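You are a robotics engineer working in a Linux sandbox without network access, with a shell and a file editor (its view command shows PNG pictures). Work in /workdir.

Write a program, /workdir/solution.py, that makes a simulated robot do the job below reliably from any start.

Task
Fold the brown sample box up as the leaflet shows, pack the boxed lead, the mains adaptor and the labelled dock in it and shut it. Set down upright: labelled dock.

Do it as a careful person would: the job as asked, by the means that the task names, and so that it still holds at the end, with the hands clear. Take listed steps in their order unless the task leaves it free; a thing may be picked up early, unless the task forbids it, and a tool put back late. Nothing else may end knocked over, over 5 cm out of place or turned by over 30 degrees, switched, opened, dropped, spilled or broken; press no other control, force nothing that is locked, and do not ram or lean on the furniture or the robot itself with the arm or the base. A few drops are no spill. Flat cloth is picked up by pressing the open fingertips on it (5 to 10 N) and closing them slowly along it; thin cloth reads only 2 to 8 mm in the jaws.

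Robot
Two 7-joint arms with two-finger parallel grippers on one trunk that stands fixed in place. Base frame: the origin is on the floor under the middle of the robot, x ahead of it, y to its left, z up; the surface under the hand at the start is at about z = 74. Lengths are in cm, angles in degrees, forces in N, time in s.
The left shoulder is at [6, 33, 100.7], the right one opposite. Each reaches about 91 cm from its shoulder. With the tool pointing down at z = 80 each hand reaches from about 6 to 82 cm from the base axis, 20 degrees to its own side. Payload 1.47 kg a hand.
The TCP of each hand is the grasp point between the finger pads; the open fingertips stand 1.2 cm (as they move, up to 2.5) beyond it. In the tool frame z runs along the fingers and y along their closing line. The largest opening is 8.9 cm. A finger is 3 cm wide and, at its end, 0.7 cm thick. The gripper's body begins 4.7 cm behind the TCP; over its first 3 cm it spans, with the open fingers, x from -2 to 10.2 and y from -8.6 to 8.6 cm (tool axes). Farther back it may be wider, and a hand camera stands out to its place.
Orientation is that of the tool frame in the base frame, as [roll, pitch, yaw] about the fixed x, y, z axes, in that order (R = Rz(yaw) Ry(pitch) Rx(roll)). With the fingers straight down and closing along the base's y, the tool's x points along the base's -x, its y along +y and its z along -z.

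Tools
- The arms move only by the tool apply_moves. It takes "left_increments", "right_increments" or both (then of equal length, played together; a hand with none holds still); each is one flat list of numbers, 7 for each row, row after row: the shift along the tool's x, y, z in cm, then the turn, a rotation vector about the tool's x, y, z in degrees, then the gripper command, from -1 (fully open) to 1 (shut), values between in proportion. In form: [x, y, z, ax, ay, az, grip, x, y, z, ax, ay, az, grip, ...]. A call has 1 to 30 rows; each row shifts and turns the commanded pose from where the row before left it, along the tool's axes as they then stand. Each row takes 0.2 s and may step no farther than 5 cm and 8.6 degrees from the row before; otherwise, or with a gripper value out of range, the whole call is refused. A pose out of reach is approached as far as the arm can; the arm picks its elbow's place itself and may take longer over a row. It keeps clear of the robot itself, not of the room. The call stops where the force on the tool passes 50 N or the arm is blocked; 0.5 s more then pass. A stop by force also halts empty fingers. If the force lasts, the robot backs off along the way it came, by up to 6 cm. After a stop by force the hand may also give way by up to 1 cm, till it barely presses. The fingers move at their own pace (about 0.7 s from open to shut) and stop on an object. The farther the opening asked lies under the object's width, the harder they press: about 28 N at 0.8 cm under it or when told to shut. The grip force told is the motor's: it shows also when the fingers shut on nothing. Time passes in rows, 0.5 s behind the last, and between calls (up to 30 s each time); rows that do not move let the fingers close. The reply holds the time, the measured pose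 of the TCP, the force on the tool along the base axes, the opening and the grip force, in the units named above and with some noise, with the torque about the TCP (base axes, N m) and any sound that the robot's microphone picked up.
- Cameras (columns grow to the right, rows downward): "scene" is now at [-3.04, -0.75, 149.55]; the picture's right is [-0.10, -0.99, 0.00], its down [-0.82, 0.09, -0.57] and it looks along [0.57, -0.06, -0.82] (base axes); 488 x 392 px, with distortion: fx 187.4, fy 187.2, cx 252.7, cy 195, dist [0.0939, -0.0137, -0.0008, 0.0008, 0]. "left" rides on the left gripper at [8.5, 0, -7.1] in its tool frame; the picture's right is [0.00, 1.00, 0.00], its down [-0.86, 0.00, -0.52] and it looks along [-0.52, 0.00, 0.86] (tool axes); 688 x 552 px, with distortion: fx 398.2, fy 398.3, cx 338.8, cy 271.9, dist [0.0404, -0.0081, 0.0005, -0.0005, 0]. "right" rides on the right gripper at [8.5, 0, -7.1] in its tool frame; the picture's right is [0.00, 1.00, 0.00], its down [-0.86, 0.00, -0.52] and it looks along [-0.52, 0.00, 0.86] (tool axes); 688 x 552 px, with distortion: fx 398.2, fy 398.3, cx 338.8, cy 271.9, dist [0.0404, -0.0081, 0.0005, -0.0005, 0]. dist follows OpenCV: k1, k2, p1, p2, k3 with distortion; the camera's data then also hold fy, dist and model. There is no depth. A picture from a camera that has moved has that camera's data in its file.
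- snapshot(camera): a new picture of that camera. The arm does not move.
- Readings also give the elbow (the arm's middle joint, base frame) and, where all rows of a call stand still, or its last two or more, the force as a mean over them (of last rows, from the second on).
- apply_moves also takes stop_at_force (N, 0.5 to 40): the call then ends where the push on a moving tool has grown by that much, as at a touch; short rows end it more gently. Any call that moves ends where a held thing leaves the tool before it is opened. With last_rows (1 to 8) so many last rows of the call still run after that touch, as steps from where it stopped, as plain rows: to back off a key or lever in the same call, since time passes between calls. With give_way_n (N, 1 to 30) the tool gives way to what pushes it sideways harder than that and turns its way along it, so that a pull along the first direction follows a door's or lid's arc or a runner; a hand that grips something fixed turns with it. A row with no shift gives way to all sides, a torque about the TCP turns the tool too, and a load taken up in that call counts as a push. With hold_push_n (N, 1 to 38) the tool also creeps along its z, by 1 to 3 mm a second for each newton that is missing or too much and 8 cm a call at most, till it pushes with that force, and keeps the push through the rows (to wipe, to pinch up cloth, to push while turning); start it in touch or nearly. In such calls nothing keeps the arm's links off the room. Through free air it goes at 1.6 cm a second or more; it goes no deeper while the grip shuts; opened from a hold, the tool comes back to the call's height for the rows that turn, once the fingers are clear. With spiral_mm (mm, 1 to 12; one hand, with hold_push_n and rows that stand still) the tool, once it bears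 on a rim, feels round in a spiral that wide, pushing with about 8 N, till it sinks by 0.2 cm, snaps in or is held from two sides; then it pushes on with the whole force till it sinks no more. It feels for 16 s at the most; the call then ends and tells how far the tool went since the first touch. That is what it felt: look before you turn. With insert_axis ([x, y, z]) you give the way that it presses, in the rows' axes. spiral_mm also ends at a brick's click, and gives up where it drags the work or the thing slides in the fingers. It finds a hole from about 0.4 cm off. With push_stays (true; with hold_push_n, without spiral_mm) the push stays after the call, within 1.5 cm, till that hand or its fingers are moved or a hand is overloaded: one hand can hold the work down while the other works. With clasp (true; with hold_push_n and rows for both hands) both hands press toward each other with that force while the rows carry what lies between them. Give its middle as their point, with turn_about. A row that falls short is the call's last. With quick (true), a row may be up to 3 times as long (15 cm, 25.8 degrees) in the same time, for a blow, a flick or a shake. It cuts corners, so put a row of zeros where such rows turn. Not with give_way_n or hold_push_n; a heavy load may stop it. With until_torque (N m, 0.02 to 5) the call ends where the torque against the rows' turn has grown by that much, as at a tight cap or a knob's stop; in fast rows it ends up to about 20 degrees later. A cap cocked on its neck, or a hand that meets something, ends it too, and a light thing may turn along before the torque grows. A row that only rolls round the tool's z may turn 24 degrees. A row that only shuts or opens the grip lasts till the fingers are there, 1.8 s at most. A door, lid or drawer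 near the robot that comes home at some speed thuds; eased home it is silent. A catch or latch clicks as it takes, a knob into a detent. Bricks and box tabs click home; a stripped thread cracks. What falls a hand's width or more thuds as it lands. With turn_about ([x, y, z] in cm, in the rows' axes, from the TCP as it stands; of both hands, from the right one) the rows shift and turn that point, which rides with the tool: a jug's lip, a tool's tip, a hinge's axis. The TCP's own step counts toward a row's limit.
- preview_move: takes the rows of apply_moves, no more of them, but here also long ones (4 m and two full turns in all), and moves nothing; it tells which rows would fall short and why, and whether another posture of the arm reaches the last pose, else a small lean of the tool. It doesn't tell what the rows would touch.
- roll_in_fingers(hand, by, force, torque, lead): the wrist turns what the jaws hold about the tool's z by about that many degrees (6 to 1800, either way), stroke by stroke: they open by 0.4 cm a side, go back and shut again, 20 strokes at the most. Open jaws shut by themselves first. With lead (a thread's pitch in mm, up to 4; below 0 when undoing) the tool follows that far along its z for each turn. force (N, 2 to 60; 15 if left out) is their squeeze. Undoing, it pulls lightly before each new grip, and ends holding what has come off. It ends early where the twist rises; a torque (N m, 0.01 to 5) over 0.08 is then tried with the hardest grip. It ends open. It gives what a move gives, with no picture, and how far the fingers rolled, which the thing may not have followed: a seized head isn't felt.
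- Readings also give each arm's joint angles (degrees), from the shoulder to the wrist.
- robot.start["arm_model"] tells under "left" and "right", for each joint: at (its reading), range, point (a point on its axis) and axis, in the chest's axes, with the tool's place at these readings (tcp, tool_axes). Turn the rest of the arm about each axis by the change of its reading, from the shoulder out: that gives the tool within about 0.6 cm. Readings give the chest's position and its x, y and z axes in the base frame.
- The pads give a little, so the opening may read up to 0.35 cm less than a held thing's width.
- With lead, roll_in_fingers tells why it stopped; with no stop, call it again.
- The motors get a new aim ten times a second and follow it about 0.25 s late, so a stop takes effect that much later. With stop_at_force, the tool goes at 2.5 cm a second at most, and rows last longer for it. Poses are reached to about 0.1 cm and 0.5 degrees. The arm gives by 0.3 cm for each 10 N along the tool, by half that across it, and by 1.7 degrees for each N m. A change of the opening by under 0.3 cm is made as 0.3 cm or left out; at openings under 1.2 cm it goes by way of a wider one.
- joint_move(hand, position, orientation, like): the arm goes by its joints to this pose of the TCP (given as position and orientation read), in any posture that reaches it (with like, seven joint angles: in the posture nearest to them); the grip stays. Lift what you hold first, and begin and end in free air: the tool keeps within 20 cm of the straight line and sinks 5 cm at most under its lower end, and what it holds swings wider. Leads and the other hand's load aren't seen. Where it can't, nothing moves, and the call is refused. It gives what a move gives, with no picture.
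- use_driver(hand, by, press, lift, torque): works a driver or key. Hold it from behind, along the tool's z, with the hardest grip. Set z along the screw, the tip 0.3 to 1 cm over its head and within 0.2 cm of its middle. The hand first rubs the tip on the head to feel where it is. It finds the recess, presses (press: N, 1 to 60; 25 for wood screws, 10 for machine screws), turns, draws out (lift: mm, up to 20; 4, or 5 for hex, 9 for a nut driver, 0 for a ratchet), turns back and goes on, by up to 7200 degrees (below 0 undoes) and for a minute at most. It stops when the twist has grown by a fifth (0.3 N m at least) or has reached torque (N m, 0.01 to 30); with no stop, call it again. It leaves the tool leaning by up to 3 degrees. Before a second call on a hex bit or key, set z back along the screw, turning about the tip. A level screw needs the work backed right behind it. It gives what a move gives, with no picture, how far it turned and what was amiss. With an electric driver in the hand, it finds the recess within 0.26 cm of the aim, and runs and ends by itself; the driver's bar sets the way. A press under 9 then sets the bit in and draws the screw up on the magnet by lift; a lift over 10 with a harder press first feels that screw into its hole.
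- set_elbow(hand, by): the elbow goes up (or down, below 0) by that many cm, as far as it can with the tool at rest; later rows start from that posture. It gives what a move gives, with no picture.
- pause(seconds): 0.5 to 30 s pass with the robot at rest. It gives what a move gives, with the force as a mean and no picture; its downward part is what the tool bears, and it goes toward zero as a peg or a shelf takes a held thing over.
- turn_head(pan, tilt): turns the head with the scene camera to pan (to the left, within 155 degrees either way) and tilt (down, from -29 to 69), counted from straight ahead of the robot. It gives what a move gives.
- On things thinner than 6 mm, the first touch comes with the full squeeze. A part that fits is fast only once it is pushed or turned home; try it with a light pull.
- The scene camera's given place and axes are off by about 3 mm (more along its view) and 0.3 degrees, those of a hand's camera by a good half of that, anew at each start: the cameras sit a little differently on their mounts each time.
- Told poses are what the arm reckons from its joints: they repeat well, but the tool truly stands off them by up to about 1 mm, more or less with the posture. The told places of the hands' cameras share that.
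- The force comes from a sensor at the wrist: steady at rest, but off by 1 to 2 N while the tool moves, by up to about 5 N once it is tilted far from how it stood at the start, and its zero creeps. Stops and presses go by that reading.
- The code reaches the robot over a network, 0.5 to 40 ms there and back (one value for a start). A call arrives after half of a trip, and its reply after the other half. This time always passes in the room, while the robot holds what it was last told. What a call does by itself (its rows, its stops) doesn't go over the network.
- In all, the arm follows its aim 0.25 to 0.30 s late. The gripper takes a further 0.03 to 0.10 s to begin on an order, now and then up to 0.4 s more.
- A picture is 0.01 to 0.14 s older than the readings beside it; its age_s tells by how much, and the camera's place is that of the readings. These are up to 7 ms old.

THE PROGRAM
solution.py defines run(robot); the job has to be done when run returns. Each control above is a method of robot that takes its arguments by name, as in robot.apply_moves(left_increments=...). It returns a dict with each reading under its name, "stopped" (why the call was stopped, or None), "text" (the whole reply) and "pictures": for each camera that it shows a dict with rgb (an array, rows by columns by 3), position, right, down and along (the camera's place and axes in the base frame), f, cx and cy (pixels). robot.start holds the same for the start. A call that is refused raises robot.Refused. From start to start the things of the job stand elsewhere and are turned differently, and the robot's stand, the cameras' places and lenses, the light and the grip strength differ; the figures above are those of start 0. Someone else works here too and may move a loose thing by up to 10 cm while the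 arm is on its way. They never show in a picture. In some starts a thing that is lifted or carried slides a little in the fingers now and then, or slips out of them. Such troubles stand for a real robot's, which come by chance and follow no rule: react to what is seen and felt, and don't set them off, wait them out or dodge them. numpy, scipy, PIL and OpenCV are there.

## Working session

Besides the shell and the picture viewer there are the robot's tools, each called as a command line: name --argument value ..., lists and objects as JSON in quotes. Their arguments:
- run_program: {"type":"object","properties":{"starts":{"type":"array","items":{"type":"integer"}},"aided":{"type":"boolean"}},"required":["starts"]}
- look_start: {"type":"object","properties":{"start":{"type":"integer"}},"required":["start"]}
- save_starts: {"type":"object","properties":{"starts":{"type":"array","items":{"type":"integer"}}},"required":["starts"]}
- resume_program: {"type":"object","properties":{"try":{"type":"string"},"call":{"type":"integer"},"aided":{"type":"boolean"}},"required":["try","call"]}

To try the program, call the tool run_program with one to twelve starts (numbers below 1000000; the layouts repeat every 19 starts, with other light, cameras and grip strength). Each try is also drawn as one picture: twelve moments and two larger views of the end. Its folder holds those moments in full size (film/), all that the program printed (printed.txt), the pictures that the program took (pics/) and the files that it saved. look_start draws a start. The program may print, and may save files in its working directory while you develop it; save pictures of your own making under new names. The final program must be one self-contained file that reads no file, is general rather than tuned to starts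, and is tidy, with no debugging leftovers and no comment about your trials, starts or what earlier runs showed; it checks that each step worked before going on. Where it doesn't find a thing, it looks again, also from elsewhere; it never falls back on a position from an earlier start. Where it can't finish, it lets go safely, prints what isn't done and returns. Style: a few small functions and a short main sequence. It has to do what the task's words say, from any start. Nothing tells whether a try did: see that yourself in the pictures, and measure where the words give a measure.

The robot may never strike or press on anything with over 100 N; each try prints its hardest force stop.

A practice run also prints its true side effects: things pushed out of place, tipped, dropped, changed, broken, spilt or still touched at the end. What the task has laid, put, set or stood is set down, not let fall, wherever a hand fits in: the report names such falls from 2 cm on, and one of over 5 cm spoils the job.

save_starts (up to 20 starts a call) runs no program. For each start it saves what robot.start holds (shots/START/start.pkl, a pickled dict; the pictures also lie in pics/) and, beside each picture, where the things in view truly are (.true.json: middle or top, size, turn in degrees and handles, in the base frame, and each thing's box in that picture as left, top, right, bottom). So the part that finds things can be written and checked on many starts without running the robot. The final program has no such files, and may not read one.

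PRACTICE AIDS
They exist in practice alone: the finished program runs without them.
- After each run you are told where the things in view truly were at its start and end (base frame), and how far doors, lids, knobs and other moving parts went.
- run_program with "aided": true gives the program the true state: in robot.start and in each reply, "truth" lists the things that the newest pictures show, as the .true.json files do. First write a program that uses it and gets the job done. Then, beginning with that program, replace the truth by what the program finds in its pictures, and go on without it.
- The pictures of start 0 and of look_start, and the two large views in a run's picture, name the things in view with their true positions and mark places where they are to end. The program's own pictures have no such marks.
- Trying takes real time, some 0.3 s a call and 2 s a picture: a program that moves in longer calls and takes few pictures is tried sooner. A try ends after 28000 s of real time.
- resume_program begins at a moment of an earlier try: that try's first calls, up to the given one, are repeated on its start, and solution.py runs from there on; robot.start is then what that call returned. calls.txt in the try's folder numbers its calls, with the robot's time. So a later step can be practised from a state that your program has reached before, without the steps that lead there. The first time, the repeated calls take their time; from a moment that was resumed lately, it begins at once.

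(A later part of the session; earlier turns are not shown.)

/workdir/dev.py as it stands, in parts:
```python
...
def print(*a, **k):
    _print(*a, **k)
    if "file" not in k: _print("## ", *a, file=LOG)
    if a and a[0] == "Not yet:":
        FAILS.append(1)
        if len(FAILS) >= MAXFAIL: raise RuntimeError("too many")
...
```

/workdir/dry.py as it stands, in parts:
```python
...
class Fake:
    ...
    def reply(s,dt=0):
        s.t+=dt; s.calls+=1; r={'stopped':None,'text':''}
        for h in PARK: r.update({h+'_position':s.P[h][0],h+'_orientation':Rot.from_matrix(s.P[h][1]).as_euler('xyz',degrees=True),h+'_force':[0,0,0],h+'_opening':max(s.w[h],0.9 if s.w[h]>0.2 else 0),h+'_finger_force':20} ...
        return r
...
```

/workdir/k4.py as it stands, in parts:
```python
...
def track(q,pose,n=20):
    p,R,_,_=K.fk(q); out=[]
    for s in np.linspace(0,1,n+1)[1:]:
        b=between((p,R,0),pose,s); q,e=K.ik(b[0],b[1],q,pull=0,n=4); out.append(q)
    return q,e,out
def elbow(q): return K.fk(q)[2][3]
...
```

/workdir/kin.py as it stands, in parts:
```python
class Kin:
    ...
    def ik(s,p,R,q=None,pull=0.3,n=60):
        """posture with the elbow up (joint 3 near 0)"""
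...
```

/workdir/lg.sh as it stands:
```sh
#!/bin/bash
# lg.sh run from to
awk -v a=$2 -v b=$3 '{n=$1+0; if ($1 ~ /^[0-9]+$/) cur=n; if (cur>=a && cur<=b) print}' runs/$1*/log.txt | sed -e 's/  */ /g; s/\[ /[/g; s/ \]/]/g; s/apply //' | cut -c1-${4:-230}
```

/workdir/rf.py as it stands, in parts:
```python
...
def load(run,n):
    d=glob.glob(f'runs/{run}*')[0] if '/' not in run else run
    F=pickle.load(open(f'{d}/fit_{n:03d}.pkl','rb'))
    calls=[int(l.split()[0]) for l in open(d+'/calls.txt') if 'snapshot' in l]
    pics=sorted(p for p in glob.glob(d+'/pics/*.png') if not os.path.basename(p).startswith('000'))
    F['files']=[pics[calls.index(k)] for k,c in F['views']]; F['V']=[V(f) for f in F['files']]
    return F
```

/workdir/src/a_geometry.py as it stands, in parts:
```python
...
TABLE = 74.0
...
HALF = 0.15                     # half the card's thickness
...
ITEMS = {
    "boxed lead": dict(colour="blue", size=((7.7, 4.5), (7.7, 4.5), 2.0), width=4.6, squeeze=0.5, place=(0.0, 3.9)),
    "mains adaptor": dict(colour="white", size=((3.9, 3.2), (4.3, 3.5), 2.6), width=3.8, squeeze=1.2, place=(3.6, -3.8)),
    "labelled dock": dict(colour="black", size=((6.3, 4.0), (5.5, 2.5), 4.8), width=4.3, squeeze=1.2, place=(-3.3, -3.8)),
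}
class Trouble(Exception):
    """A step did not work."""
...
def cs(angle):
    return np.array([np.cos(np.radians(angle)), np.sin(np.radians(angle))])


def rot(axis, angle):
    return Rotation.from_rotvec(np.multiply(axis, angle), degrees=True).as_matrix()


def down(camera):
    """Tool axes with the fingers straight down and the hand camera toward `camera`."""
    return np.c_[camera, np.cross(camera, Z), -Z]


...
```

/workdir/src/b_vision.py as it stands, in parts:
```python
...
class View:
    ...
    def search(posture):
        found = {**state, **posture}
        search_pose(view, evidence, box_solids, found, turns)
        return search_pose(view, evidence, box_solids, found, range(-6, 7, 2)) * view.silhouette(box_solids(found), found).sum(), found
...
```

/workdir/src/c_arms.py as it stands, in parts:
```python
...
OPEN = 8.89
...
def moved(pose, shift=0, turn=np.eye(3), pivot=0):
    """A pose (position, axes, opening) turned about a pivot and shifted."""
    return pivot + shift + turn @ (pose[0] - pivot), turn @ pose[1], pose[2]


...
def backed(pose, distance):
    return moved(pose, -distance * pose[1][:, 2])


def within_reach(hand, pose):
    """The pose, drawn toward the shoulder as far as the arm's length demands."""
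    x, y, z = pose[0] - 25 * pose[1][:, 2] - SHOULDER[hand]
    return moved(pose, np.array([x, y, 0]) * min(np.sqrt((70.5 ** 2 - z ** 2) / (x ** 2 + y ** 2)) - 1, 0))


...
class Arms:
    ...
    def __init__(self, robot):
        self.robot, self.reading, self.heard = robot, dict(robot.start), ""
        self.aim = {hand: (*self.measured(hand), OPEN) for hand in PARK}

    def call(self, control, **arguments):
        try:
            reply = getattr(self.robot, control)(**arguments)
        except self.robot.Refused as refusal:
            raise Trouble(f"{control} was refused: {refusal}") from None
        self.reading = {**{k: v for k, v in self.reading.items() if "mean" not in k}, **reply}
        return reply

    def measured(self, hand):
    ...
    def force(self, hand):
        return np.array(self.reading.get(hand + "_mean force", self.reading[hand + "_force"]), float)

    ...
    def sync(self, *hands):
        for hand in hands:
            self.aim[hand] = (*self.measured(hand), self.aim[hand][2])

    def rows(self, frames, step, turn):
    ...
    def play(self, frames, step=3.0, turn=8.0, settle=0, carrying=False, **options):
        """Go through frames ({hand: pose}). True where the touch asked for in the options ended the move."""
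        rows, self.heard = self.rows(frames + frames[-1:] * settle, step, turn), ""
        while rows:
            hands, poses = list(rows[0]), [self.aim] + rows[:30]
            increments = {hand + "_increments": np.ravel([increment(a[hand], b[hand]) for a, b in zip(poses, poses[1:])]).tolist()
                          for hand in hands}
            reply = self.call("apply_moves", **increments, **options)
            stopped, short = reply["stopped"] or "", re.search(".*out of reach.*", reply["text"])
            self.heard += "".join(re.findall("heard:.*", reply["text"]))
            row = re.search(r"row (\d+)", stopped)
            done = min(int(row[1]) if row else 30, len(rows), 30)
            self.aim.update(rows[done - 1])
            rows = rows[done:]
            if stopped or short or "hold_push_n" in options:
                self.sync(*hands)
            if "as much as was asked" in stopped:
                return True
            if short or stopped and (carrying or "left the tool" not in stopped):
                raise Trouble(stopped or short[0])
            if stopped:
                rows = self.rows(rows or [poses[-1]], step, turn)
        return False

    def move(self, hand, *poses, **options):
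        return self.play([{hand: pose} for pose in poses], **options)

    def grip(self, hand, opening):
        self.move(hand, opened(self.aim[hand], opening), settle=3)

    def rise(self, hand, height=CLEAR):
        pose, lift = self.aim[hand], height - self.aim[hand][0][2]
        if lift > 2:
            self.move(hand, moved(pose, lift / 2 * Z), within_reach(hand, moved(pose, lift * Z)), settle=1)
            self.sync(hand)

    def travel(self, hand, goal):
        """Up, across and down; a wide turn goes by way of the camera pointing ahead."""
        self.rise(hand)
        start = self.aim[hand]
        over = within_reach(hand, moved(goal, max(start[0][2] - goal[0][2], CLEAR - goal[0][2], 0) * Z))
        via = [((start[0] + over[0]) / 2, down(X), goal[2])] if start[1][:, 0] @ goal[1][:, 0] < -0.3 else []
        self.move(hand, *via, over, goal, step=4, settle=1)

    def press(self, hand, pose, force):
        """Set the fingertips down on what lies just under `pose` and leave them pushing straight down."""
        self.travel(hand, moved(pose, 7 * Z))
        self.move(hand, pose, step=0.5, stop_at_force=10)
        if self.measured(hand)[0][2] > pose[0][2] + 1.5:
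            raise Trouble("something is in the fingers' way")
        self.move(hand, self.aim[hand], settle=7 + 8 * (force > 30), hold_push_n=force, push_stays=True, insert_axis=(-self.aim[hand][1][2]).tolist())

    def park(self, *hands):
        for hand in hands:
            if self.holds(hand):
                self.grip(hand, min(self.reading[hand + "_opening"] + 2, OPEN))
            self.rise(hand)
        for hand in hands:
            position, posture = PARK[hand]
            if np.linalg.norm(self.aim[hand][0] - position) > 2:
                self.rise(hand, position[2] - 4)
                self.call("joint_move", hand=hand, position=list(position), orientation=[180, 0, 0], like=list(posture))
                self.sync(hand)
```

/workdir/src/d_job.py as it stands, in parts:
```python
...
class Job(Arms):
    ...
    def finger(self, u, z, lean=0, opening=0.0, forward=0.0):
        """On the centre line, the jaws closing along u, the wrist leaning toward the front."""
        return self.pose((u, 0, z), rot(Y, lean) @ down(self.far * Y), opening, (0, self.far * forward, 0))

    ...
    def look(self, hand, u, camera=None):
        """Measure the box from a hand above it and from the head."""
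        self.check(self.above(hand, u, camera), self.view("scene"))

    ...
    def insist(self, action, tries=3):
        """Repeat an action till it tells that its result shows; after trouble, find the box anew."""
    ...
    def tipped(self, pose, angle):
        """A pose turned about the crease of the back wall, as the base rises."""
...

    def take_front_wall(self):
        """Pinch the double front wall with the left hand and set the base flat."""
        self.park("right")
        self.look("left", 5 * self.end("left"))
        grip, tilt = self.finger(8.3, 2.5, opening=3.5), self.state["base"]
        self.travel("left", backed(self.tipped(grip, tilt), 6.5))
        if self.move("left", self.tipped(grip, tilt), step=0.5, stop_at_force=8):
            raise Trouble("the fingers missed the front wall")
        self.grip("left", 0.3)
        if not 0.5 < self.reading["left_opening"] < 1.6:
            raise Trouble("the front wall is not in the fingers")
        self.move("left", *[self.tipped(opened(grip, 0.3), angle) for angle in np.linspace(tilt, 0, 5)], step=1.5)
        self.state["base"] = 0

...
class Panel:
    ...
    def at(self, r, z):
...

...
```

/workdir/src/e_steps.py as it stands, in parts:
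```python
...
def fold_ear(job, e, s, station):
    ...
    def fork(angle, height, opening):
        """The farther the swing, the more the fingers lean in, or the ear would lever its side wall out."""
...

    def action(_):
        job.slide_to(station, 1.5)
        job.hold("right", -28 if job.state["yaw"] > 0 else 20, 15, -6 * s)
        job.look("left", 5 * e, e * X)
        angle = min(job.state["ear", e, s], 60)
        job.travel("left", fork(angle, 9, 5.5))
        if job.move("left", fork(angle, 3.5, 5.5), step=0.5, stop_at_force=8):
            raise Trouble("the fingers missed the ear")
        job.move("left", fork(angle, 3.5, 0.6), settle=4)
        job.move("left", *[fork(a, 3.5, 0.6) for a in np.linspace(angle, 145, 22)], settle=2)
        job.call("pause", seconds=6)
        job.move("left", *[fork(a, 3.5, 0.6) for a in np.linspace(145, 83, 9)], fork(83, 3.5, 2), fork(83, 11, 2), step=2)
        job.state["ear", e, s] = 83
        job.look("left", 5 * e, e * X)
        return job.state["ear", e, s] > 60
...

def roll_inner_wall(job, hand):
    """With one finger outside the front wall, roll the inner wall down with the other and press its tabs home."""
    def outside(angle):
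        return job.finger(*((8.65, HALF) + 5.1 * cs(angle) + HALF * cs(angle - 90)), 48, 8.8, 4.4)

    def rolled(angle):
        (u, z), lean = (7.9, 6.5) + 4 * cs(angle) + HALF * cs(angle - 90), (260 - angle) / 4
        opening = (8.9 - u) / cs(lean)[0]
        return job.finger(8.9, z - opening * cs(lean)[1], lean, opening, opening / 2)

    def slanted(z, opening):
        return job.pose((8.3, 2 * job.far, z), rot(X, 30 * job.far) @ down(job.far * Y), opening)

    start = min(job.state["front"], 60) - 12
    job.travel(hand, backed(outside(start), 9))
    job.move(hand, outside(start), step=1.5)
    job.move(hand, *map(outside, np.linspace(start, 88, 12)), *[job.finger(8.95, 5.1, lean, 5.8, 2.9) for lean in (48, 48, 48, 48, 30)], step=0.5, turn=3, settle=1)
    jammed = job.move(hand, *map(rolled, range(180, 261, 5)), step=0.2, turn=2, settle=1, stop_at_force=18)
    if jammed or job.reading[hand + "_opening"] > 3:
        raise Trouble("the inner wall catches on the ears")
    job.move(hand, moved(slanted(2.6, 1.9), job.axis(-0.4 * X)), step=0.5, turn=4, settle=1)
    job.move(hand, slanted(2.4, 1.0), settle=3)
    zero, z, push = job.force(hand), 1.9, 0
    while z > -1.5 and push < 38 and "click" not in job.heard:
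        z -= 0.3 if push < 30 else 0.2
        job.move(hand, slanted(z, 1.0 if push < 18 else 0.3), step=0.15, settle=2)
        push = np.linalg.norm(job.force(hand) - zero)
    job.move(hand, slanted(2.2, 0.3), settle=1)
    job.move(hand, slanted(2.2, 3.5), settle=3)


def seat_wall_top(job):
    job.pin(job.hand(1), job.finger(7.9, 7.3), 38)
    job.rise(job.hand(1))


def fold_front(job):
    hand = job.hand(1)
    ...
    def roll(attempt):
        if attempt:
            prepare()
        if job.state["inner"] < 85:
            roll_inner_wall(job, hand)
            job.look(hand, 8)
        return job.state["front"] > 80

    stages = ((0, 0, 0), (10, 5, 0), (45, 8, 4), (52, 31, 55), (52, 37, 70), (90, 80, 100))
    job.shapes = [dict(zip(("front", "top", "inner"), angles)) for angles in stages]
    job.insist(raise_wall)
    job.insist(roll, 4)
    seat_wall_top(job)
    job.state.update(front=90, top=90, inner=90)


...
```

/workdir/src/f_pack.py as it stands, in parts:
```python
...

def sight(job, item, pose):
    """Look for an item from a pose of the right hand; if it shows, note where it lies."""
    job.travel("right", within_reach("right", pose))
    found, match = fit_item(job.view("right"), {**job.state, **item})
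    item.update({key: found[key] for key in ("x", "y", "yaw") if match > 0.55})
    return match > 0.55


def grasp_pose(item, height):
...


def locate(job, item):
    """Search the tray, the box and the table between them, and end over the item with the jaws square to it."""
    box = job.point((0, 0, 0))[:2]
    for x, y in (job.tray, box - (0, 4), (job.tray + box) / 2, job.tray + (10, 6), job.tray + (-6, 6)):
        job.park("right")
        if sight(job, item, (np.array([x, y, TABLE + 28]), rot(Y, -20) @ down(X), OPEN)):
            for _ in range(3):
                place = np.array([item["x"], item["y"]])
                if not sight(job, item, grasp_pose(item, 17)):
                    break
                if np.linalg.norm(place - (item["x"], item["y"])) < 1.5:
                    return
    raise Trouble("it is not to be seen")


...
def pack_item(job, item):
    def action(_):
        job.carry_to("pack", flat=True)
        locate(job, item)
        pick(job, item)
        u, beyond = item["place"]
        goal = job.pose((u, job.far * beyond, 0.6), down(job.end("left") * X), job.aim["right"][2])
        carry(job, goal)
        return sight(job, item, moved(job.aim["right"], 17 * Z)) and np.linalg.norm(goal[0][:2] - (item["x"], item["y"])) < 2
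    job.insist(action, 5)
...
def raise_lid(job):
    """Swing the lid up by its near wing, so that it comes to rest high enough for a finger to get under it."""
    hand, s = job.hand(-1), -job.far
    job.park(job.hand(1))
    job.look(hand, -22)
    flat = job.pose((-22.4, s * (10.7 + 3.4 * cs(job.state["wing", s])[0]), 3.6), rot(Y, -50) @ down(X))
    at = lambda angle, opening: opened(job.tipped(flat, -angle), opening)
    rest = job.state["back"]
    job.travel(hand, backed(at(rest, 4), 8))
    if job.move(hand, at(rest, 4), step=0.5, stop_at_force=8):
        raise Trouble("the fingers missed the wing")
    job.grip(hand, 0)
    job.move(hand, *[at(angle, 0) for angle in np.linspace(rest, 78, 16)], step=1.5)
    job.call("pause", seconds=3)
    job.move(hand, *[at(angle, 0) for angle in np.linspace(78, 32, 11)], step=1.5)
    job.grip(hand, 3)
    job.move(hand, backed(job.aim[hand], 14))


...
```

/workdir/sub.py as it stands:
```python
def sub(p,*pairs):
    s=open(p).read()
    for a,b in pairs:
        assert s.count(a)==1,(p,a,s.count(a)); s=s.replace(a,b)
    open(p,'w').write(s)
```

```bash
cd /workdir && cat kin.py && cat > k6.py <<'EOF'
exec(open('k4.py').read().split("if __name__")[0])
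for pos,ax in (((56,-30,102),rot(Y,-20)@down(X)),((42,-30,102),rot(Y,-20)@down(X)),((30,-37,102),rot(Y,-20)@down(X)),((56,-34,79),down(X))):
  print(pos)
  for j3 in (-90,-60,-40,-20,0,20,40,60,90):
    q,e=K.ik(np.array(pos,float),ax,np.radians([-j3,0,j3,125,0,55,0]),pull=0); print('  ',np.degrees(q).round(0),elbow(q),round(e,2))
EOF
python3 k6.py
```

```text
class Kin:
    def __init__(s,start,h):
        m=start['arm_model'][h]; C=np.array(start['chest position']); s.h=h
        s.q0=np.radians(m['at']); s.pt=np.array(m['point'])+C; s.ax=np.array([unit(a) for a in m['axis']])
        s.tcp=np.array(m['tcp'])+C; s.R0=Rot.from_matrix(np.array(m['tool_axes']).T).as_matrix(); s.lim=np.radians(m['range']); s.lim[3,0]=np.radians(19)
    def fk(s,q):
        Rs=Rot.from_rotvec(s.ax*(q-s.q0)[:,None]).as_matrix()
        R=np.eye(3); t=np.zeros(3); pts=[]; axs=[]
        for i in range(7):
            pts.append(R@s.pt[i]+t); axs.append(R@s.ax[i])
            t=t+R@(s.pt[i]-Rs[i]@s.pt[i]); R=R@Rs[i]
        return R@s.tcp+t,R@s.R0,np.array(pts),np.array(axs)
    def ik(s,p,R,q=None,pull=0.3,n=60):
        """posture with the elbow up (joint 3 near 0)"""
        if q is None:
            d=p-25*R[:,2]-s.pt[0]; az=np.arctan2(d[1],d[0])*s.ax[0,2]
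            q=np.array([az,0,0,1.5,0,1.4,0.])
            _,Q,_,axs=s.fk(q); x=R[:,0]
            q[6]=np.arctan2(np.cross(Q[:,0],x)@axs[6],Q[:,0]@x)
        q=q.copy()
        for it in range(n):
            pp,Q,pts,axs=s.fk(q)
            e=np.r_[(p-pp)/30,Rot.from_matrix(R@Q.T).as_rotvec()]
            J=np.r_[np.cross(axs,pp-pts).T/30,axs.T]
            Ji=J.T@np.linalg.inv(J@J.T+1e-3*np.eye(6))
            g=np.zeros(7); g[2]=-q[2]*pull*(it<n*0.7)
            d=Ji@e+g-Ji@(J@g); d*=min(1,0.4/max(1e-9,np.abs(d).max()))
            q=np.clip(q+d,s.lim[:,0],s.lim[:,1])
        return q,np.linalg.norm(e)*30
(56, -30, 102)
   [ 74. -23. -63. 124. -31.  50.  26.] [  7.9 -43.2 128.6] 0.0
   [ 65. -18. -56. 124. -24.  48.  21.] [  7.3 -40.5 129.5] 0.0
   [ 44. -12. -37. 125. -13.  45.  13.] [  6.7 -36.8 130.2] 0.0
   [ 22. -10. -18. 125.  -7.  45.   8.] [  6.4 -34.5 130.4] 0.0
   [  2. -10.   2. 125.  -1.  44.   5.] [  6.3 -32.8 130.5] 0.0
   [-19. -10.  22. 125.   4.  44.   1.] [  6.2 -31.  130.4] 0.0
   [-41. -13.  42. 125.  11.  45.  -5.] [  6.1 -28.5 130.1] 0.0
   [-61. -20.  59. 124.  24.  48. -14.] [  6.3 -24.2 129.2] 0.0
   [-107.   22.  118.  124.  -30.   50.   25.] [  7.8 -42.8 128.8] 0.0
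(42, -30, 102)
   [ 54. -50. -37. 146. -40.  63.  37.] [ -3.3 -50.9 122.7] 0.0
   [ 48. -47. -33. 146. -36.  60.  34.] [ -4.4 -48.6 123.8] 0.0
   [ 37. -43. -26. 147. -27.  56.  27.] [ -5.9 -44.8 125.3] 0.0
   [ 20. -40. -12. 148. -14.  52.  16.] [ -7.5 -39.2 126.5] 0.0
   [  2. -39.   3. 149.   0.  50.   5.] [ -8.3 -33.3 126.8] 0.0
   [-16. -41.  18. 148.  15.  52.  -7.] [ -8.4 -27.2 126.1] 0.0
   [-32. -46.  31. 147.  29.  56. -18.] [ -7.7 -21.2 124.3] 0.0
   [-42. -51.  38. 146.  37.  61. -25.] [ -6.7 -17.1 122.4] 0.0
   [-127.   50.  143.  146.  -40.   63.   37.] [ -3.3 -50.8 122.7] 0.0
(30, -37, 102)
   [ 130.   75. -160.  159.   33.   81.  -43.] [-10.  -11.1 112.9] 0.0
   [ 32. -80. -25. 159. -33.  80.  23.] [-16.5 -49.7 110.7] 0.0
   [ 23. -76. -22. 160. -27.  76.  16.] [-18.2 -45.7 112.4] 0.0
   [ 10. -72. -15. 161. -16.  71.   6.] [-19.7 -39.  114.5] 0.0
   [ -5. -70.  -6. 161.  -3.  69.  -7.] [-19.6 -31.2 115.7] 0.0
   [-21. -70.   4. 161.  11.  70. -20.] [-17.8 -23.6 115.8] 0.0
   [-34. -71.  13. 160.  22.  73. -31.] [-15.  -17.4 115. ] 0.0
   [-43. -73.  17. 159.  28.  77. -38.] [-12.5 -13.8 114. ] 0.0
   [-150.   79.  155.  159.  -31.   79.   21.] [-17.  -48.7 111.2] 0.0
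(56, -34, 79)
   [ 131.  -32. -130.  120.  -35.   44.   23.] [ 21.1 -44.1 123.8] 0.0
   [ 45.  31. -48. 120.  34.  44. -25.] [ 21.6 -22.9 124. ] 0.0
   [ 34.  26. -36. 121.  24.  40. -18.] [ 21.5 -26.2 125.2] 0.0
   [ 17.  22. -19. 121.  12.  38.  -9.] [ 21.5 -29.9 126. ] 0.0
   [ -1.  21.  -0. 122.   0.  37.  -1.] [ 21.4 -33.2 126.2] 0.0
   [-19.  22.  18. 121. -11.  38.   7.] [ 21.4 -36.5 126. ] 0.0
   [-36.  26.  36. 121. -23.  40.  15.] [ 21.3 -40.3 125.2] 0.0
   [-47.  31.  48. 120. -34.  44.  22.] [ 21.2 -43.7 124. ] 0.0
   [-49.  32.  50. 120. -36.  44.  24.] [ 21.1 -44.3 123.7] 0.0
```

```bash
cd /workdir && cat > k5.py <<'EOF'
exec(open('k4.py').read().split("if __name__")[0])
WALL={i:-49 for i in range(19)}; WALL.update({i:-54 for i in (0,1,2,4,8,17)}); WALL[3]=-60
def nearest(pose,like):
    like=np.radians(like); q=like.copy()
    for _ in range(12):
        q,e=K.ik(pose[0],pose[1],q+0.5*(like-q),pull=0,n=12)
    return q
def posture(pose):
    tuck=np.clip(G*(pose[0][0]-46),-25,25); c=np.degrees(np.arctan2(pose[1][1,0],pose[1][0,0]))
    return (tuck,0,-tuck,120,0,55,-c)
G=float(sys.argv[1]); lo=-65
allc=[]
for I in range(19):
    T={t['name']:t for f in('scene','right') for t in json.load(open(f'shots/{I}/pics/000_{f}.true.json'))['things']}
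    tray=np.mean([T[k]['centre'][:2] for k in ITEMS],0); out=[]
    for k in ITEMS:
        t=T[k]; it={**ITEMS[k],'x':t['centre'][0],'y':t['centre'][1],'yaw':t['yaw']+90*(k=='labelled dock')}
        cam=(it['yaw']-lo)%180+lo
        g=lambda h:within_reach('right',(np.array([it['x'],it['y'],TABLE+h+2.2]),down(np.r_[cs(cam),0]),0))
        f=within_reach('right',(np.array([*tray,102.]),rot(Y,-20)@down(X),0))
        q0=nearest(f,posture(f)); q=nearest(g(17),posture(g(17)))
        clr=lambda x:elbow(x)[1]-13.2-WALL[I]
        w=[min(clr(q0+s*(q-q0)) for s in np.linspace(0,1,6))]
        for pose in (g(.65),g(10),(np.array([45,15,86.]),down(Y),0)):
            q,e,qs=track(q,pose,10); w.append(min(map(clr,qs)))
        out.append(f"({it['x']:.0f},{it['y']:.0f},{cam:4.0f}) {np.array(w)}"); allc.append(min(w))
    if len(sys.argv)>2: print(I,*out,sep=' | ')
print(np.sort(allc)[:10])
EOF
python3 k5.py 0; python3 k5.py 1.5 v; python3 k5.py 3
```

```text
[0.3 0.7 0.7 1.2 1.5 2.  2.2 2.2 2.3 2.6]
0 | (50,-39, -23) [6.5 7.1 7.1 7.8] | (54,-32, -28) [6.5 8.4 8.8 9.5] | (57,-24,  69) [ 6.5 10.8 11.6 12.2]
1 | (56,-25, -52) [ 7.  10.3 11.  11.5] | (49,-30, -57) [7.  8.  8.3 8.9] | (42,-34,  40) [7.  7.3 7.4 8.5]
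2 | (61,-31,  86) [ 6.6 11.  11.5 12.4] | (53,-30,  81) [6.6 8.4 8.9 9.6] | (44,-29,  -2) [6.6 8.3 8.3 8.7]
3 | (42,-42, -59) [12.9 11.9 12.1 14.1] | (49,-38, -64) [12.9 13.1 13.2 13.8] | (56,-34,  33) [12.7 14.8 15.3 15.9]
4 | (46,-40,  36) [7.2 6.5 6.6 7.6] | (42,-33,  31) [8.8 7.5 7.6 8.7] | (37,-26, -52) [9.4 9.2 9.4 9.9]
5 | (48,-22, -30) [2.9 3.8 4.2 4.8] | (44,-30, -35) [3.4 3.2 3.2 3.7] | (39,-37,  62) [3.5 2.2 2.4 4.2]
6 | (56,-34,  24) [1.9 3.7 4.2 4.9] | (53,-26,  19) [1.9 4.  4.6 5.3] | (50,-18, -64) [1.9 4.7 5.3 5.9]
7 | (60,-33,  39) [2.  5.2 5.7 6.5] | (55,-27,  34) [2.  4.6 5.2 5.9] | (50,-20, -49) [2.  4.5 5.1 5.7]
8 | (29,-27,   2) [12.8 11.5 11.7 11.1] | (29,-35,  -3) [15.2 11.  11.5 10.8] | (29,-44,  94) [15.3  9.5 10.2  9.8]
9 | (42,-24,  56) [3.9 3.9 4.  4.4] | (36,-20,  51) [4.8 5.2 5.4 5.9] | (29,-15, -32) [4.8 6.2 6.8 6. ]
10 | (58,-38,  13) [1.9 3.7 4.1 4.9] | (57,-30,   8) [1.9 4.5 5.1 5.8] | (55,-22, 105) [1.9 5.5 6.3 7. ]
11 | (66,-38,   5) [4.8 5.2 5.5 6.7] | (65,-30,   0) [4.8 7.3 7.7 8.5] | (65,-22,  97) [ 4.8  9.3  9.9 10.8]
12 | (40,-38, -20) [3.8 1.9 2.2 3.9] | (43,-30, -25) [3.6 3.  3.1 3.8] | (46,-22,  72) [3.2 3.7 4.1 4.6]
13 | (54,-23, -57) [2.3 5.  5.7 6.3] | (47,-27, -62) [2.5 3.2 3.5 4. ] | (40,-32,  35) [2.5 2.9 3.1 4.2]
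14 | (56,-33,  24) [2.  3.9 4.5 5.1] | (53,-25,  19) [2.  4.3 4.9 5.6] | (50,-17, -64) [2.  5.  5.6 6.3]
15 | (62,-18,   8) [ 4.2  9.2 10.  10.4] | (62,-27,   3) [4.2 7.6 8.2 8.8] | (63,-35, 100) [4.2 5.9 6.3 7.5]
16 | (50,-21, -20) [2.5 4.4 5.  5.6] | (47,-28, -25) [2.5 3.1 3.3 3.9] | (44,-36,  72) [2.5 2.1 2.1 3.2]
17 | (56,-36,  70) [6.9 8.5 9.  9.7] | (49,-33,  65) [7.  7.7 7.8 8.4] | (41,-30, -18) [7.  8.2 8.3 9.1]
18 | (56,-32,  54) [2.1 3.8 4.4 5.1] | (49,-27,  49) [2.1 3.3 3.7 4.3] | (42,-22, -34) [2.1 4.  4.2 4.6]
[1.9 1.9 1.9 1.9 1.9 1.9 1.9 2.  2.  2. ]
[0.7 0.7 0.7 0.8 0.8 0.8 0.9 0.9 0.9 1.2]
```

```bash
cd /workdir && grep -h "heard" runs/047_start*/log.txt | sed -e 's/  */ /g; s/\[ /[/g; s/ \]/]/g; s/apply //' | cut -c1-200 | head -30; git status 2>/dev/null | head -1; grep -n "def swing" src/*.py; grep -n "without" src/b_vision.py
```

```text
286 659s roll_inner_wall<roll<fold_front r[56.3 13.4 77.5] F[-14. -15. 37.1] w0.9/16 {to=80 in=100} !! heard: click, click
302 695s roll_inner_wall<roll<fold_front l[57.2 34.7 78.5] F[-15.9 1.8 30.3] w1.0/23 {to=80 in=101} !! heard: click, click
278 643s press<pin<seat_wall_top l[49.1 34.8 82.7] F[-11.8 -1.2 31.1] w0.0/21 {to=95 in=85 s-=90} !! heard: click, click
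285 659s press<pin<seat_wall_top l[53. 35.5 82.9] F[-12.7 -1.6 31.6] w0.0/23 {to=94 in=85 s+=90 s-=90} !! heard: click, click
232 535s press<pin<seat_wall_top l[45.8 34.4 82.8] F[-13.4 -2.5 32.1] w0.0/23 {to=92 in=87 s+=89} !! heard: click, click
273 623s roll_inner_wall<roll<fold_front l[55.6 37.2 77.5] F[-11.8 -0.4 38.] w0.9/16 {to=84 in=97 s-=89} !! heard: click, click
293 685s press<pin<seat_wall_top l[44.3 35. 83.] F[-13.4 -0.3 32.4] w0.0/22 {to=92 in=87 s-=89} !! heard: click, click
164 386s joint park<survey<slide_to r[54. -30.9 101.9] F[-0.3 -0.1 0.2] w0.0/22 q[-26 0 29 108 0 72 3] e[11.4 -32.9 130.] {box[-220.2 0.3 24.5 -90. 89.] cloth[71. -46.6 75.5 0. 0.]} !! heard: thud
26:    """The mask without lines and gaps under these widths, in pixels."""
200:def loose_patches(view, without):
201:    """The outlines of things on the table that are neither mat nor tray nor card, nor mainly of the colour `without`."""
207:    loose[tidied(tidied(mask[without] & loose, 1, 7), 21, 1) > 0] = 0
```

```bash
cd /workdir && grep -c "click" runs/047_start*/log.txt; ./lg.sh 047_start2 225 262 170; python3 - <<'EOF'
import pickle,glob
f=sorted(glob.glob('runs/047_start2/fit_*.pkl'))[-1]
T=pickle.load(open(f,'rb'))['truth']
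for k,v in T.items():
    if 'now' in v or 'box' in k: print(k,{a:b for a,b in v.items() if a not in('name','box','pixel')})
EOF
```

```text
runs/047_start1/log.txt:0
runs/047_start10/log.txt:1
runs/047_start11/log.txt:1
runs/047_start12/log.txt:0
runs/047_start2/log.txt:1
runs/047_start3/log.txt:1
runs/047_start4/log.txt:0
runs/047_start5/log.txt:1
runs/047_start6/log.txt:0
runs/047_start7/log.txt:1
runs/047_start8/log.txt:1
runs/047_start9/log.txt:0
225 526s roll_inner_wall<roll<fold_front l[48.9 34.2 77.5] F[-1.1 0.2 2.7] w2.2/22 {to=80 in=88} STOP stopped in row 3 (left hand): the force on the tool passed its limit
226 527s grip<park<survey l[49. 34.2 77.5] F[-0.5 0.3 4.9] w4.1/0 {to=79 in=90} 
227 530s rise<park<survey l[48.9 34.2 91.9] F[0.4 0.2 -0.4] w4.1/0 {fr=52 to=56 in=52 e++=87 s-=87 e+-=85} 
228 532s rise<park<survey r[47.9 22.5 92.] F[0.2 0.3 -0.3] w0.0/23 
229 534s rise<park<survey l[48.9 34.2 98.] F[0.3 0.4 -0.4] w4.1/0 
230 537s joint park<survey<fold_front l[40. 58. 102.] F[0.3 0.4 -0.1] w4.1/0 q[-34 -11 -2 120 0 71 -36] e[5.7 33. 130.5] 
231 538s rise<park<survey r[47.9 22.5 98.] F[0. 0.3 -0.4] w0.0/23 
232 541s joint park<survey<fold_front r[54. -31. 102.] F[0. 0.3 -0.1] w0.0/23 q[6 0 -4 108 0 72 2] e[11.5 -32.8 130.] 
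233 542s turn_ survey<fold_front 
234 542s snaps scene view<dev_view<survey 
 FIT 178cm 0.1s (48.1,26.4,88.7) err(-0.1,-0.0,0.7) tilt 0/0 fr=52/52 to=38/56 in=70/52 s+=90/90 e++=84/87 e-+=83/86 s-=87/87 e+-=85/85 e--=84/84
## Not yet: stopped in row 3 (left hand): the force on the tool passed its limit at 54 N (the readings are from after the stop); the commanded pose is now the measured on
235 547s travel<press<pin r[48. 22.5 84.5] F[0.4 0.1 -0.2] w0.0/22 q[38 39 14 93 22 28 121] e[22.9 -18.2 120.2] 
236 551s press<pin<hold r[47.9 22.6 77.6] F[0.5 0.2 -0.4] w0.0/23 
237 553s press<pin<hold r[48.1 22.7 77.1] F[-5. -6.3 17.8] w0.0/22 
238 557s travel<above<look l[48.4 40.5 100.5] F[0.1 0.3 -0.2] w0.0/23 q[-30 -9 19 120 3 68 76] e[7.1 31.6 130.4] 
239 557s snaps left view<dev_view<above 
240 557s snaps scene view<dev_view<look 
 FIT 268cm 0.2s (48.3,26.6,88.8) err(-0.0,0.0,0.8) tilt 0/0 fr=52/51 to=39/56 in=71/51 s+=90/90 e++=84/87 e-+=83/86 s-=88/87 e+-=85/85 e--=84/84
241 562s travel<roll_inner_wall<roll l[48.7 44.1 87.5] F[-0.1 0.2 0.4] w8.8/0 q[-34 22 1 111 38 81 -52] e[18.9 41.7 126.] 
242 564s roll_inner_wall<roll<fold_front l[48.6 37.4 81.5] F[0.1 0.2 0.] w8.8/0 
243 569s roll_inner_wall<roll<fold_front l[48.5 34.4 82.3] F[-1.2 2.4 -0.6] w5.9/1 {fr=85 to=55 s+=89 e++=89 s-=86 e+-=89} 
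244 576s roll_inner_wall<roll<fold_front l[48.6 34.7 79.3] F[0.1 -1. 3.4] w1.9/2 {fr=89 to=70 in=97 s-=88} 
245 577s roll_inner_wall<roll<fold_front l[48.8 34.7 78.9] F[-1.1 -2. 0.8] w1.8/1 {to=76 in=93} STOP stopped in row 3 (left hand): the held thing left the tool; the comma
246 579s roll_inner_wall<roll<fold_front l[49.2 34.6 78.9] F[-1.8 2.1 3.] w1.9/3 {to=80 in=88} 
247 581s roll_inner_wall<roll<fold_front l[49.2 34.8 78.9] F[-4.8 -1.4 9.7] w1.6/16 {to=75 in=96} 
248 583s roll_inner_wall<roll<fold_front l[49.3 34.8 78.7] F[-7.5 -2.8 21.5] w1.6/17 
249 584s roll_inner_wall<roll<fold_front l[49.4 34.7 78.5] F[-6.3 -2.7 22.4] w1.7/18 {in=97} 
250 586s roll_inner_wall<roll<fold_front l[49.5 34.7 78.3] F[-5.6 -4.4 22.7] w1.7/17 {to=74} 
251 587s roll_inner_wall<roll<fold_front l[49.5 34.8 78.] F[-4.5 -4. 24.1] w1.7/17 {in=98} 
252 588s roll_inner_wall<roll<fold_front l[49.6 34.8 77.7] F[-2.9 -3.8 22.9] w1.6/17 {to=73 in=100} 
253 590s roll_inner_wall<roll<fold_front l[49.6 34.8 77.6] F[-5.4 -4.6 28.3] w1.6/15 
254 591s roll_inner_wall<roll<fold_front l[49.6 35. 77.6] F[-6.5 -3.5 33.1] w1.2/27 {to=70 in=109} 
255 592s roll_inner_wall<roll<fold_front l[49.6 35. 77.6] F[-6.9 -1.9 37.3] w1.1/26 
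256 594s roll_inner_wall<roll<fold_front l[49.6 35. 77.6] F[-9.6 -1.8 44.6] w1.1/25 {box[48.5 26.8 74.1 178. 0.]} 
257 595s roll_inner_wall<roll<fold_front l[49.7 35.1 77.6] F[-11.6 -1.7 49.8] w1.0/22 {to=71} STOP stopped in row 4 (left hand): the force on the tool passed its limit at
258 597s grip<park<survey l[49.8 35.1 77.6] F[0.3 0.7 2.3] w3.0/0 {to=78 in=101 s-=89} 
259 599s rise<park<survey l[49.7 35.1 91.9] F[0.7 0.1 -0.5] w3.0/0 
260 601s rise<park<survey r[48.2 22.8 91.9] F[0.3 0.6 -0.3] w0.0/23 
261 603s rise<park<survey l[49.7 35.1 98.] F[0.4 0.3 -0.2] w3.0/0 
262 605s joint park<survey<fold_front l[40.1 58.1 102.] F[0.1 0.3 0.1] w3.0/0 q[-35 -11 -1 120 0 71 -36] e[5.8 33. 130.5] 
brown sample box {'centre': [43.3, 21.0, 74.1], 'size': [22.3, 17.3, 0.3], 'yaw': 180.0, 'tilt': 0, 'foot_top_z': [74.0, 74.3]}
boxed lead {'centre': [47.3, 21.1, 75.3], 'size': [7.8, 4.6, 2.0], 'yaw': -90.0, 'tilt': 0, 'foot_top_z': [74.3, 76.3]}
back wall {'centre': [43.3, 9.5, 75.6], 'moves': 'turns', 'axis': [-1.0, 0.0, 0.0], 'pivot': [43.3, 12.3, 74.1], 'now': 26.5, 'shut_open': [90.0, 0.0]}
lid {'centre': [43.3, -0.7, 80.4], 'moves': 'turns', 'axis': [-1.0, 0.0, 0.0], 'pivot': [43.3, 6.7, 77.0], 'now': -1.3, 'shut_open': [90.0, 0.0]}
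right back ear {'centre': [35.1, 12.4, 77.3], 'handles': [[37.3, 12.2, 76.9]], 'moves': 'turns', 'axis': [-0.01, 0.0, 1.0], 'pivot': [32.1, 12.7, 77.4], 'now': 84.8, 'shut_open': [90.0, 0.0]}
left back ear {'centre': [51.6, 12.3, 77.3], 'handles': [[49.3, 12.0, 76.1]], 'moves': 'turns', 'axis': [-0.01, 0.0, -1.0], 'pivot': [54.5, 12.6, 77.4], 'now': 83.6, 'shut_open': [90.0, 0.0]}
right side {'centre': [32.2, 21.0, 77.3], 'moves': 'turns', 'axis': [0.0, 1.0, 0.0], 'pivot': [32.2, 21.0, 74.1], 'now': 89.7, 'shut_open': [90.0, 0.0]}
left side {'centre': [54.5, 20.9, 77.3], 'moves': 'turns', 'axis': [0.0, -1.0, 0.0], 'pivot': [54.5, 20.9, 74.1], 'now': 89.5, 'shut_open': [90.0, 0.0]}
right lid wing {'centre': [32.6, 0.0, 82.8], 'handles': [[32.6, -0.4, 85.5]], 'moves': 'turns', 'axis': [0.0, 0.9, -0.43], 'pivot': [32.6, -0.7, 80.4], 'now': 90.8, 'shut_open': [90.0, 0.0]}
left lid wing {'centre': [53.9, -0.1, 82.8], 'handles': [[53.8, -0.5, 85.5]], 'moves': 'turns', 'axis': [0.0, -0.9, 0.43], 'pivot': [54.0, -0.8, 80.4], 'now': 91.9, 'shut_open': [90.0, 0.0]}
front wall {'centre': [43.4, 29.7, 77.3], 'moves': 'turns', 'axis': [1.0, 0.0, 0.0], 'pivot': [43.4, 29.6, 74.1], 'now': 89.6, 'shut_open': [90.0, 0.0]}
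lid flap {'centre': [43.2, -8.5, 86.6], 'handles': [[43.2, -8.7, 88.6]], 'moves': 'turns', 'axis': [-1.0, 0.0, 0.0], 'pivot': [43.2, -8.1, 83.9], 'now': 56.7, 'shut_open': [90.0, 0.0]}
right front ear {'centre': [34.9, 29.2, 77.3], 'handles': [[37.2, 29.3, 76.9]], 'moves': 'turns', 'axis': [0.0, 0.0, -1.0], 'pivot': [32.0, 29.2, 77.4], 'now': 89.6, 'shut_open': [90.0, 0.0]}
inner wall {'centre': [43.4, 28.9, 77.4], 'handles': [[43.4, 28.9, 75.0]], 'moves': 'turns', 'axis': [1.0, 0.0, 0.0], 'pivot': [43.4, 29.0, 80.5], 'now': 90.4, 'shut_open': [90.0, 0.0]}
wall top {'centre': [43.4, 29.3, 80.5], 'moves': 'turns', 'axis': [1.0, 0.0, 0.0], 'pivot': [43.4, 29.7, 80.5], 'now': 88.9, 'shut_open': [90.0, 0.0]}
left front ear {'centre': [51.6, 29.3, 77.3], 'handles': [[49.3, 29.3, 76.1]], 'moves': 'turns', 'axis': [0.01, 0.0, 1.0], 'pivot': [54.6, 29.2, 77.4], 'now': 89.6, 'shut_open': [90.0, 0.0]}
box leaflet {'centre': [90.8, -1.6, 87.3], 'size': [42.0, 19.3, 26.5], 'yaw': -92.0, 'tilt': 0, 'foot_top_z': [74.0, 100.5]}
```

```bash
cd /workdir && ./lg.sh 047_start12 253 290 150 | grep -v "park\|turn_\|snaps"; python3 - <<'EOF'
import pickle,glob
for s in (2,3,5,7,8,10,11,12):
    f=sorted(glob.glob(f'runs/047_start{s}/fit_*.pkl'))[-1]
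    T=pickle.load(open(f,'rb'))['truth']
    print(s,[T[k]['now'] for k in ('front wall','wall top','inner wall','back wall','lid')])
EOF
```

```text
253 604s roll_inner_wall<roll<fold_front l[48.5 35.1 79.4] F[-0.6 -0.3 5.3] w1.9/3 {fr=89 to=86 in=79 s-=89} 
254 606s roll_inner_wall<roll<fold_front l[48.9 35. 78.8] F[-8.1 0.2 6.5] w2.1/7 {box[48.9 27.3 74.1 180. 0.]} 
255 608s roll_inner_wall<roll<fold_front l[48.9 35.1 78.8] F[-8.6 -3.3 12.] w1.9/21 {to=82 in=86} 
256 610s roll_inner_wall<roll<fold_front l[49. 35.1 78.8] F[-15.3 -4.9 30.] w1.9/21 {in=87} 
257 612s roll_inner_wall<roll<fold_front l[49. 35.2 78.7] F[-15. -5.3 32.] w1.9/22 {to=81} 
258 613s roll_inner_wall<roll<fold_front l[49.1 35.1 78.4] F[-14.6 -5.1 33.6] w1.9/21 {in=88} 
259 614s roll_inner_wall<roll<fold_front l[49.2 35.1 78.2] F[-13.6 -4.8 34.5] w1.9/22 {to=80} 
260 616s roll_inner_wall<roll<fold_front l[49.3 35.1 78.] F[-12.4 -6.1 35.5] w1.9/22 {in=90} 
261 617s roll_inner_wall<roll<fold_front l[49.4 35.1 77.7] F[-9.6 -6.2 34.6] w1.9/21 {to=77 in=93} 
262 619s roll_inner_wall<roll<fold_front l[49.5 35.2 77.6] F[-10.3 -6.4 37.] w1.9/20 {in=95} 
263 620s roll_inner_wall<roll<fold_front l[49.5 35.2 77.6] F[-12.8 -5.1 43.] w1.9/19 {to=76} 
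264 621s roll_inner_wall<roll<fold_front l[49.5 35.1 77.6] F[-14.8 -5. 48.1] w1.9/18 {in=96} STOP stopped in row 4 (left hand): the force on the tool 
 FIT 149cm 0.1s (48.8,27.3,89.3) err(-0.1,0.1,0.3) tilt 0/0 fr=90/90 to=80/70 in=100/106 s+=90/89 e++=85/90 e-+=83/84 s-=88/89 e+-=87/90 e--=85/83
## Not yet: stopped in row 4 (left hand): the force on the tool passed its limit at 51 N (the readings are from after the stop); the commanded pose is
274 643s travel<press<pin r[48.5 23.4 84.4] F[0.6 0. -0.2] w0.0/23 q[39 41 14 89 22 30 121] e[23.3 -17.5 119.4] 
275 647s press<pin<hold r[48.5 23.4 77.5] F[0.4 0.5 -0.3] w0.0/23 
276 649s press<pin<hold r[48.7 23.6 77.] F[-4.5 -6.2 17.2] w0.0/22 
277 653s travel<above<look l[49.1 41.4 100.4] F[-0.1 -0.8 0.1] w0.0/22 q[-31 -8 19 119 2 68 76] e[7.8 32.1 130.4] 
 FIT 229cm 0.2s (49.0,27.5,89.2) err(-0.1,0.1,0.2) tilt 0/0 fr=90/90 to=80/70 in=100/106 s+=90/89 e++=85/90 e-+=84/84 s-=89/89 e+-=87/90 e--=85/83
283 664s travel<press<pin l[49.2 35.5 90.7] F[-0.5 -0.5 0.] w0.0/22 q[-20 -3 17 130 1 52 -5] e[9.9 32.8 130.2] 
284 669s press<pin<seat_wall_top l[49.1 35.5 83.8] F[-0.1 -0.5 0.] w0.0/22 
285 672s press<pin<seat_wall_top l[49.4 35.6 83.1] F[-12.2 0.6 32.] w0.0/22 {to=71 in=104} 
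286 674s rise<seat_wall_top<fold_front l[49.1 35.5 90.] F[-0.4 -0.8 -0.2] w0.0/23 
== CP 286 STEP fold_back
== CP 286 fold_back
287 677s travel<above<look l[49. 32.6 100.5] F[-0.5 -0.5 -0.1] w0.0/22 q[-21 -10 20 120 4 68 87] e[6.7 31.3 130.4] 
 FIT 258cm 0.2s (48.9,27.5,89.2) err(-0.1,0.1,0.2) tilt 0/0 fr=90/90 to=90/70 in=90/105 s+=89/89 e++=85/90 e-+=84/84 s-=89/89 e+-=87/90 e--=85/83
290 682s travel<take_front_wall<fold_back l[49. 35.8 85.5] F[-0.6 -0.4 0.] w3.5/0 q[-15 2 11 134 0 43 -4] e[12.4 33.6 129.8] 
2 [89.6, 88.9, 90.4, 26.5, -1.3]
3 [89.6, 94.4, 85.9, 88.1, 93.7]
5 [89.6, 87.5, 91.8, 26.9, -1.3]
7 [89.6, 94.7, 85.6, 88.1, 94.1]
8 [89.6, 88.7, 90.7, 26.4, -1.1]
10 [89.6, 84.4, 94.9, 26.6, -1.2]
11 [89.6, 89.5, 89.9, 26.3, -1.3]
12 [89.7, 78.8, 100.4, 26.2, -1.2]
```

```bash
cd /workdir && cat > ed.py <<'EOF'
from sub import sub
import re
sub('src/c_arms.py',
('self.robot, self.reading, self.heard = robot, dict(robot.start), ""','self.robot, self.reading, self.clicked = robot, dict(robot.start), False'),
('''**reply}
        return reply''','''**reply}
        self.clicked |= bool(re.search("heard:.*click", reply["text"]))
        return reply'''),
('rows, self.heard = self.rows(frames + frames[-1:] * settle, step, turn), ""','rows = self.rows(frames + frames[-1:] * settle, step, turn)'),
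('''            self.heard += "".join(re.findall("heard:.*", reply["text"]))
''',''),
('''    def press(self, hand, pose, force):''','''    def swing(self, hand, pose, posture):
        """Go by the joints, in the posture nearest to the given one."""
        angles = Rotation.from_matrix(pose[1]).as_euler("xyz", degrees=True)
        self.call("joint_move", hand=hand, position=pose[0].tolist(), orientation=angles.tolist(), like=list(map(float, posture)))
        self.sync(hand)

    def press(self, hand, pose, force):'''),
('''                self.call("joint_move", hand=hand, position=list(position), orientation=[180, 0, 0], like=list(posture))
                self.sync(hand)
''','''                self.swing(hand, (np.array(position), down(X)), posture)
'''))
s=open('src/e_steps.py').read()
a=s.index('def roll_inner_wall'); b=s.index('def seat_wall_top')
s=s[:a]+'''def roll_inner_wall(job, hand):
    """With one finger outside the front wall, roll the inner wall down with the other."""
    def outside(angle):
        return job.finger(*((8.65, HALF) + 5.1 * cs(angle) + HALF * cs(angle - 90)), 48, 8.8, 4.4)

    def rolled(angle):
        """The fingertip creeps toward the crease, so that its friction keeps the tabs from digging into the floor."""
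        (u, z), lean = (7.9, 6.5) + (5.2 - (angle - 180) / 70) * cs(angle) + HALF * cs(angle - 90), (260 - angle) / 4
        opening = (8.9 - u) / cs(lean)[0]
        return job.finger(8.9, z - opening * cs(lean)[1], lean, opening, opening / 2)

    start = min(job.state["front"], 60) - 12
    job.travel(hand, backed(outside(start), 9))
    job.move(hand, outside(start), step=1.5)
    over = [job.finger(8.95, 5.1, lean, 6.8, 3.4) for lean in (48, 48, 48, 48, 30)]
    job.move(hand, *map(outside, np.linspace(start, 88, 12)), *over, step=0.5, turn=3, settle=1)
    jammed = job.move(hand, *map(rolled, range(180, 251, 5)), step=0.2, turn=2, settle=1, stop_at_force=18)
    if jammed or job.reading[hand + "_opening"] > 3.5:
        raise Trouble("the inner wall catches on the ears")


def press_tabs(job, hand):
    """Stroke the inner wall upright, keep it so between the fingers and press its tabs home with the palm."""
    def slanted(z, opening):
        return job.pose((8.3, 2 * job.far, z), rot(X, 30 * job.far) @ down(job.far * Y), opening)

    job.move(hand, job.finger(8.0, 3.4, 0, 2.6, -1.3), step=0.15, settle=1, stop_at_force=14)
    job.move(hand, job.finger(8.3, 3.4, 0, 1.0), step=0.2, settle=2)
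    job.move(hand, slanted(2.4, 1.0), step=0.5, turn=4, settle=2)
    for z in np.arange(2, -1.5, -0.2):
        if job.clicked or np.linalg.norm(job.force(hand)) > 33:
            break
        job.move(hand, slanted(z, 1.0), step=0.1, settle=2)
    job.move(hand, slanted(2.4, 1.0), slanted(2.4, 3), settle=3)


'''+s[b:]
open('src/e_steps.py','w').write(s)
sub('src/e_steps.py',
('''        if job.state["inner"] < 85:
            roll_inner_wall(job, hand)
            job.look(hand, 8)
        return job.state["front"] > 80
''','''        if job.state["front"] < 80:
            roll_inner_wall(job, hand)
        else:
            job.straddle(hand, job.finger(8.95, 2.5, 0, 3.2, 1.6))
        press_tabs(job, hand)
        job.look(hand, 8)
        if job.state["front"] < 80:
            return False
        seat_wall_top(job)
        return job.clicked or attempt > 2
'''),
('''    job.insist(roll, 4)
    seat_wall_top(job)
''','''    job.clicked = False
    job.insist(roll, 4)
'''),
('''        job.travel("left", fork(angle, 9, 5.5))
        if job.move("left", fork(angle, 3.5, 5.5), step=0.5, stop_at_force=8):
            raise Trouble("the fingers missed the ear")
''','''        job.straddle("left", fork(angle, 3.5, 5.5), 5.5)
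'''))
sub('src/c_arms.py',
('''    def press(self, hand, pose, force):''','''    def straddle(self, hand, pose, approach=6.5):
        """Slide the open fingers over an edge of the card."""
        self.travel(hand, backed(pose, approach))
        if self.move(hand, pose, step=0.5, stop_at_force=8):
            raise Trouble("the fingers came down on the card")

    def press(self, hand, pose, force):'''))
sub('src/d_job.py',
('''        self.travel("left", backed(self.tipped(grip, tilt), 6.5))
        if self.move("left", self.tipped(grip, tilt), step=0.5, stop_at_force=8):
            raise Trouble("the fingers missed the front wall")
''','''        self.straddle("left", self.tipped(grip, tilt))
'''))
sub('src/f_pack.py',
('''    job.travel(hand, backed(at(rest, 4), 8))
    if job.move(hand, at(rest, 4), step=0.5, stop_at_force=8):
        raise Trouble("the fingers missed the wing")
''','''    job.straddle(hand, at(rest, 4), 8)
'''),
('''def sight(job, item, pose):
    """Look for an item from a pose of the right hand; if it shows, note where it lies."""
    job.travel("right", within_reach("right", pose))
''','''def hover(job, pose):
    """Bring the right hand to a pose with its elbow kept in, away from whatever stands beside the table."""
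    tuck, camera = np.clip(1.5 * (pose[0][0] - 46), -25, 25), np.degrees(np.arctan2(pose[1][1, 0], pose[1][0, 0]))
    job.swing("right", within_reach("right", pose), (tuck, 0, -tuck, 120, 0, 55, -camera))


def sight(job, item):
    """Look for an item with the right hand's camera; if it shows, note where it lies."""
'''),
('''        job.park("right")
        if sight(job, item, (np.array([x, y, TABLE + 28]), rot(Y, -20) @ down(X), OPEN)):
            for _ in range(3):
                place = np.array([item["x"], item["y"]])
                if not sight(job, item, grasp_pose(item, 17)):
                    break
''','''        job.park("right")
        job.grip("right", OPEN)
        hover(job, (np.array([x, y, TABLE + 28]), rot(Y, -20) @ down(X), OPEN))
        if sight(job, item):
            for _ in range(3):
                place = np.array([item["x"], item["y"]])
                hover(job, grasp_pose(item, 17))
                if not sight(job, item):
                    break
'''),
('''        return sight(job, item, moved(job.aim["right"], 17 * Z)) and''','''        job.rise("right", goal[0][2] + 17)
        return sight(job, item) and'''))
EOF
python3 ed.py && python3 mk.py 0: && sed -i 's/after(None,.roll_inner_wall.,lambda j,h:j.state.update(front=90,top=80,inner=100))/after(None,"press_tabs",lambda j,h:(j.state.update(front=90,top=80,inner=100),setattr(j,"clicked",True)))/' dry.py && python3 dry.py 0 8 10 13 15 18
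```

```text
0 t=1044 calls=411 pics=78 [('The box is folded, packed and shut.',)]
8 t=1041 calls=411 pics=78 [('The box is folded, packed and shut.',)]
10 t=1150 calls=454 pics=81 [('The box is folded, packed and shut.',)]
13 t=1038 calls=411 pics=78 [('The box is folded, packed and shut.',)]
15 t=1041 calls=410 pics=78 [('The box is folded, packed and shut.',)]
18 t=981 calls=386 pics=74 [('The box is folded, packed and shut.',)]
     l:prise<bend<fold_sides 1.7 [25. 27. 77.] [ 12. -27.   8. 181.   9.  25. 105.]
     l:travel<sweep<fold<bend<fold_sides 1.4 [25. 27. 78.] [ 10. -32.  11. 181.  11.  30.  98.]
```

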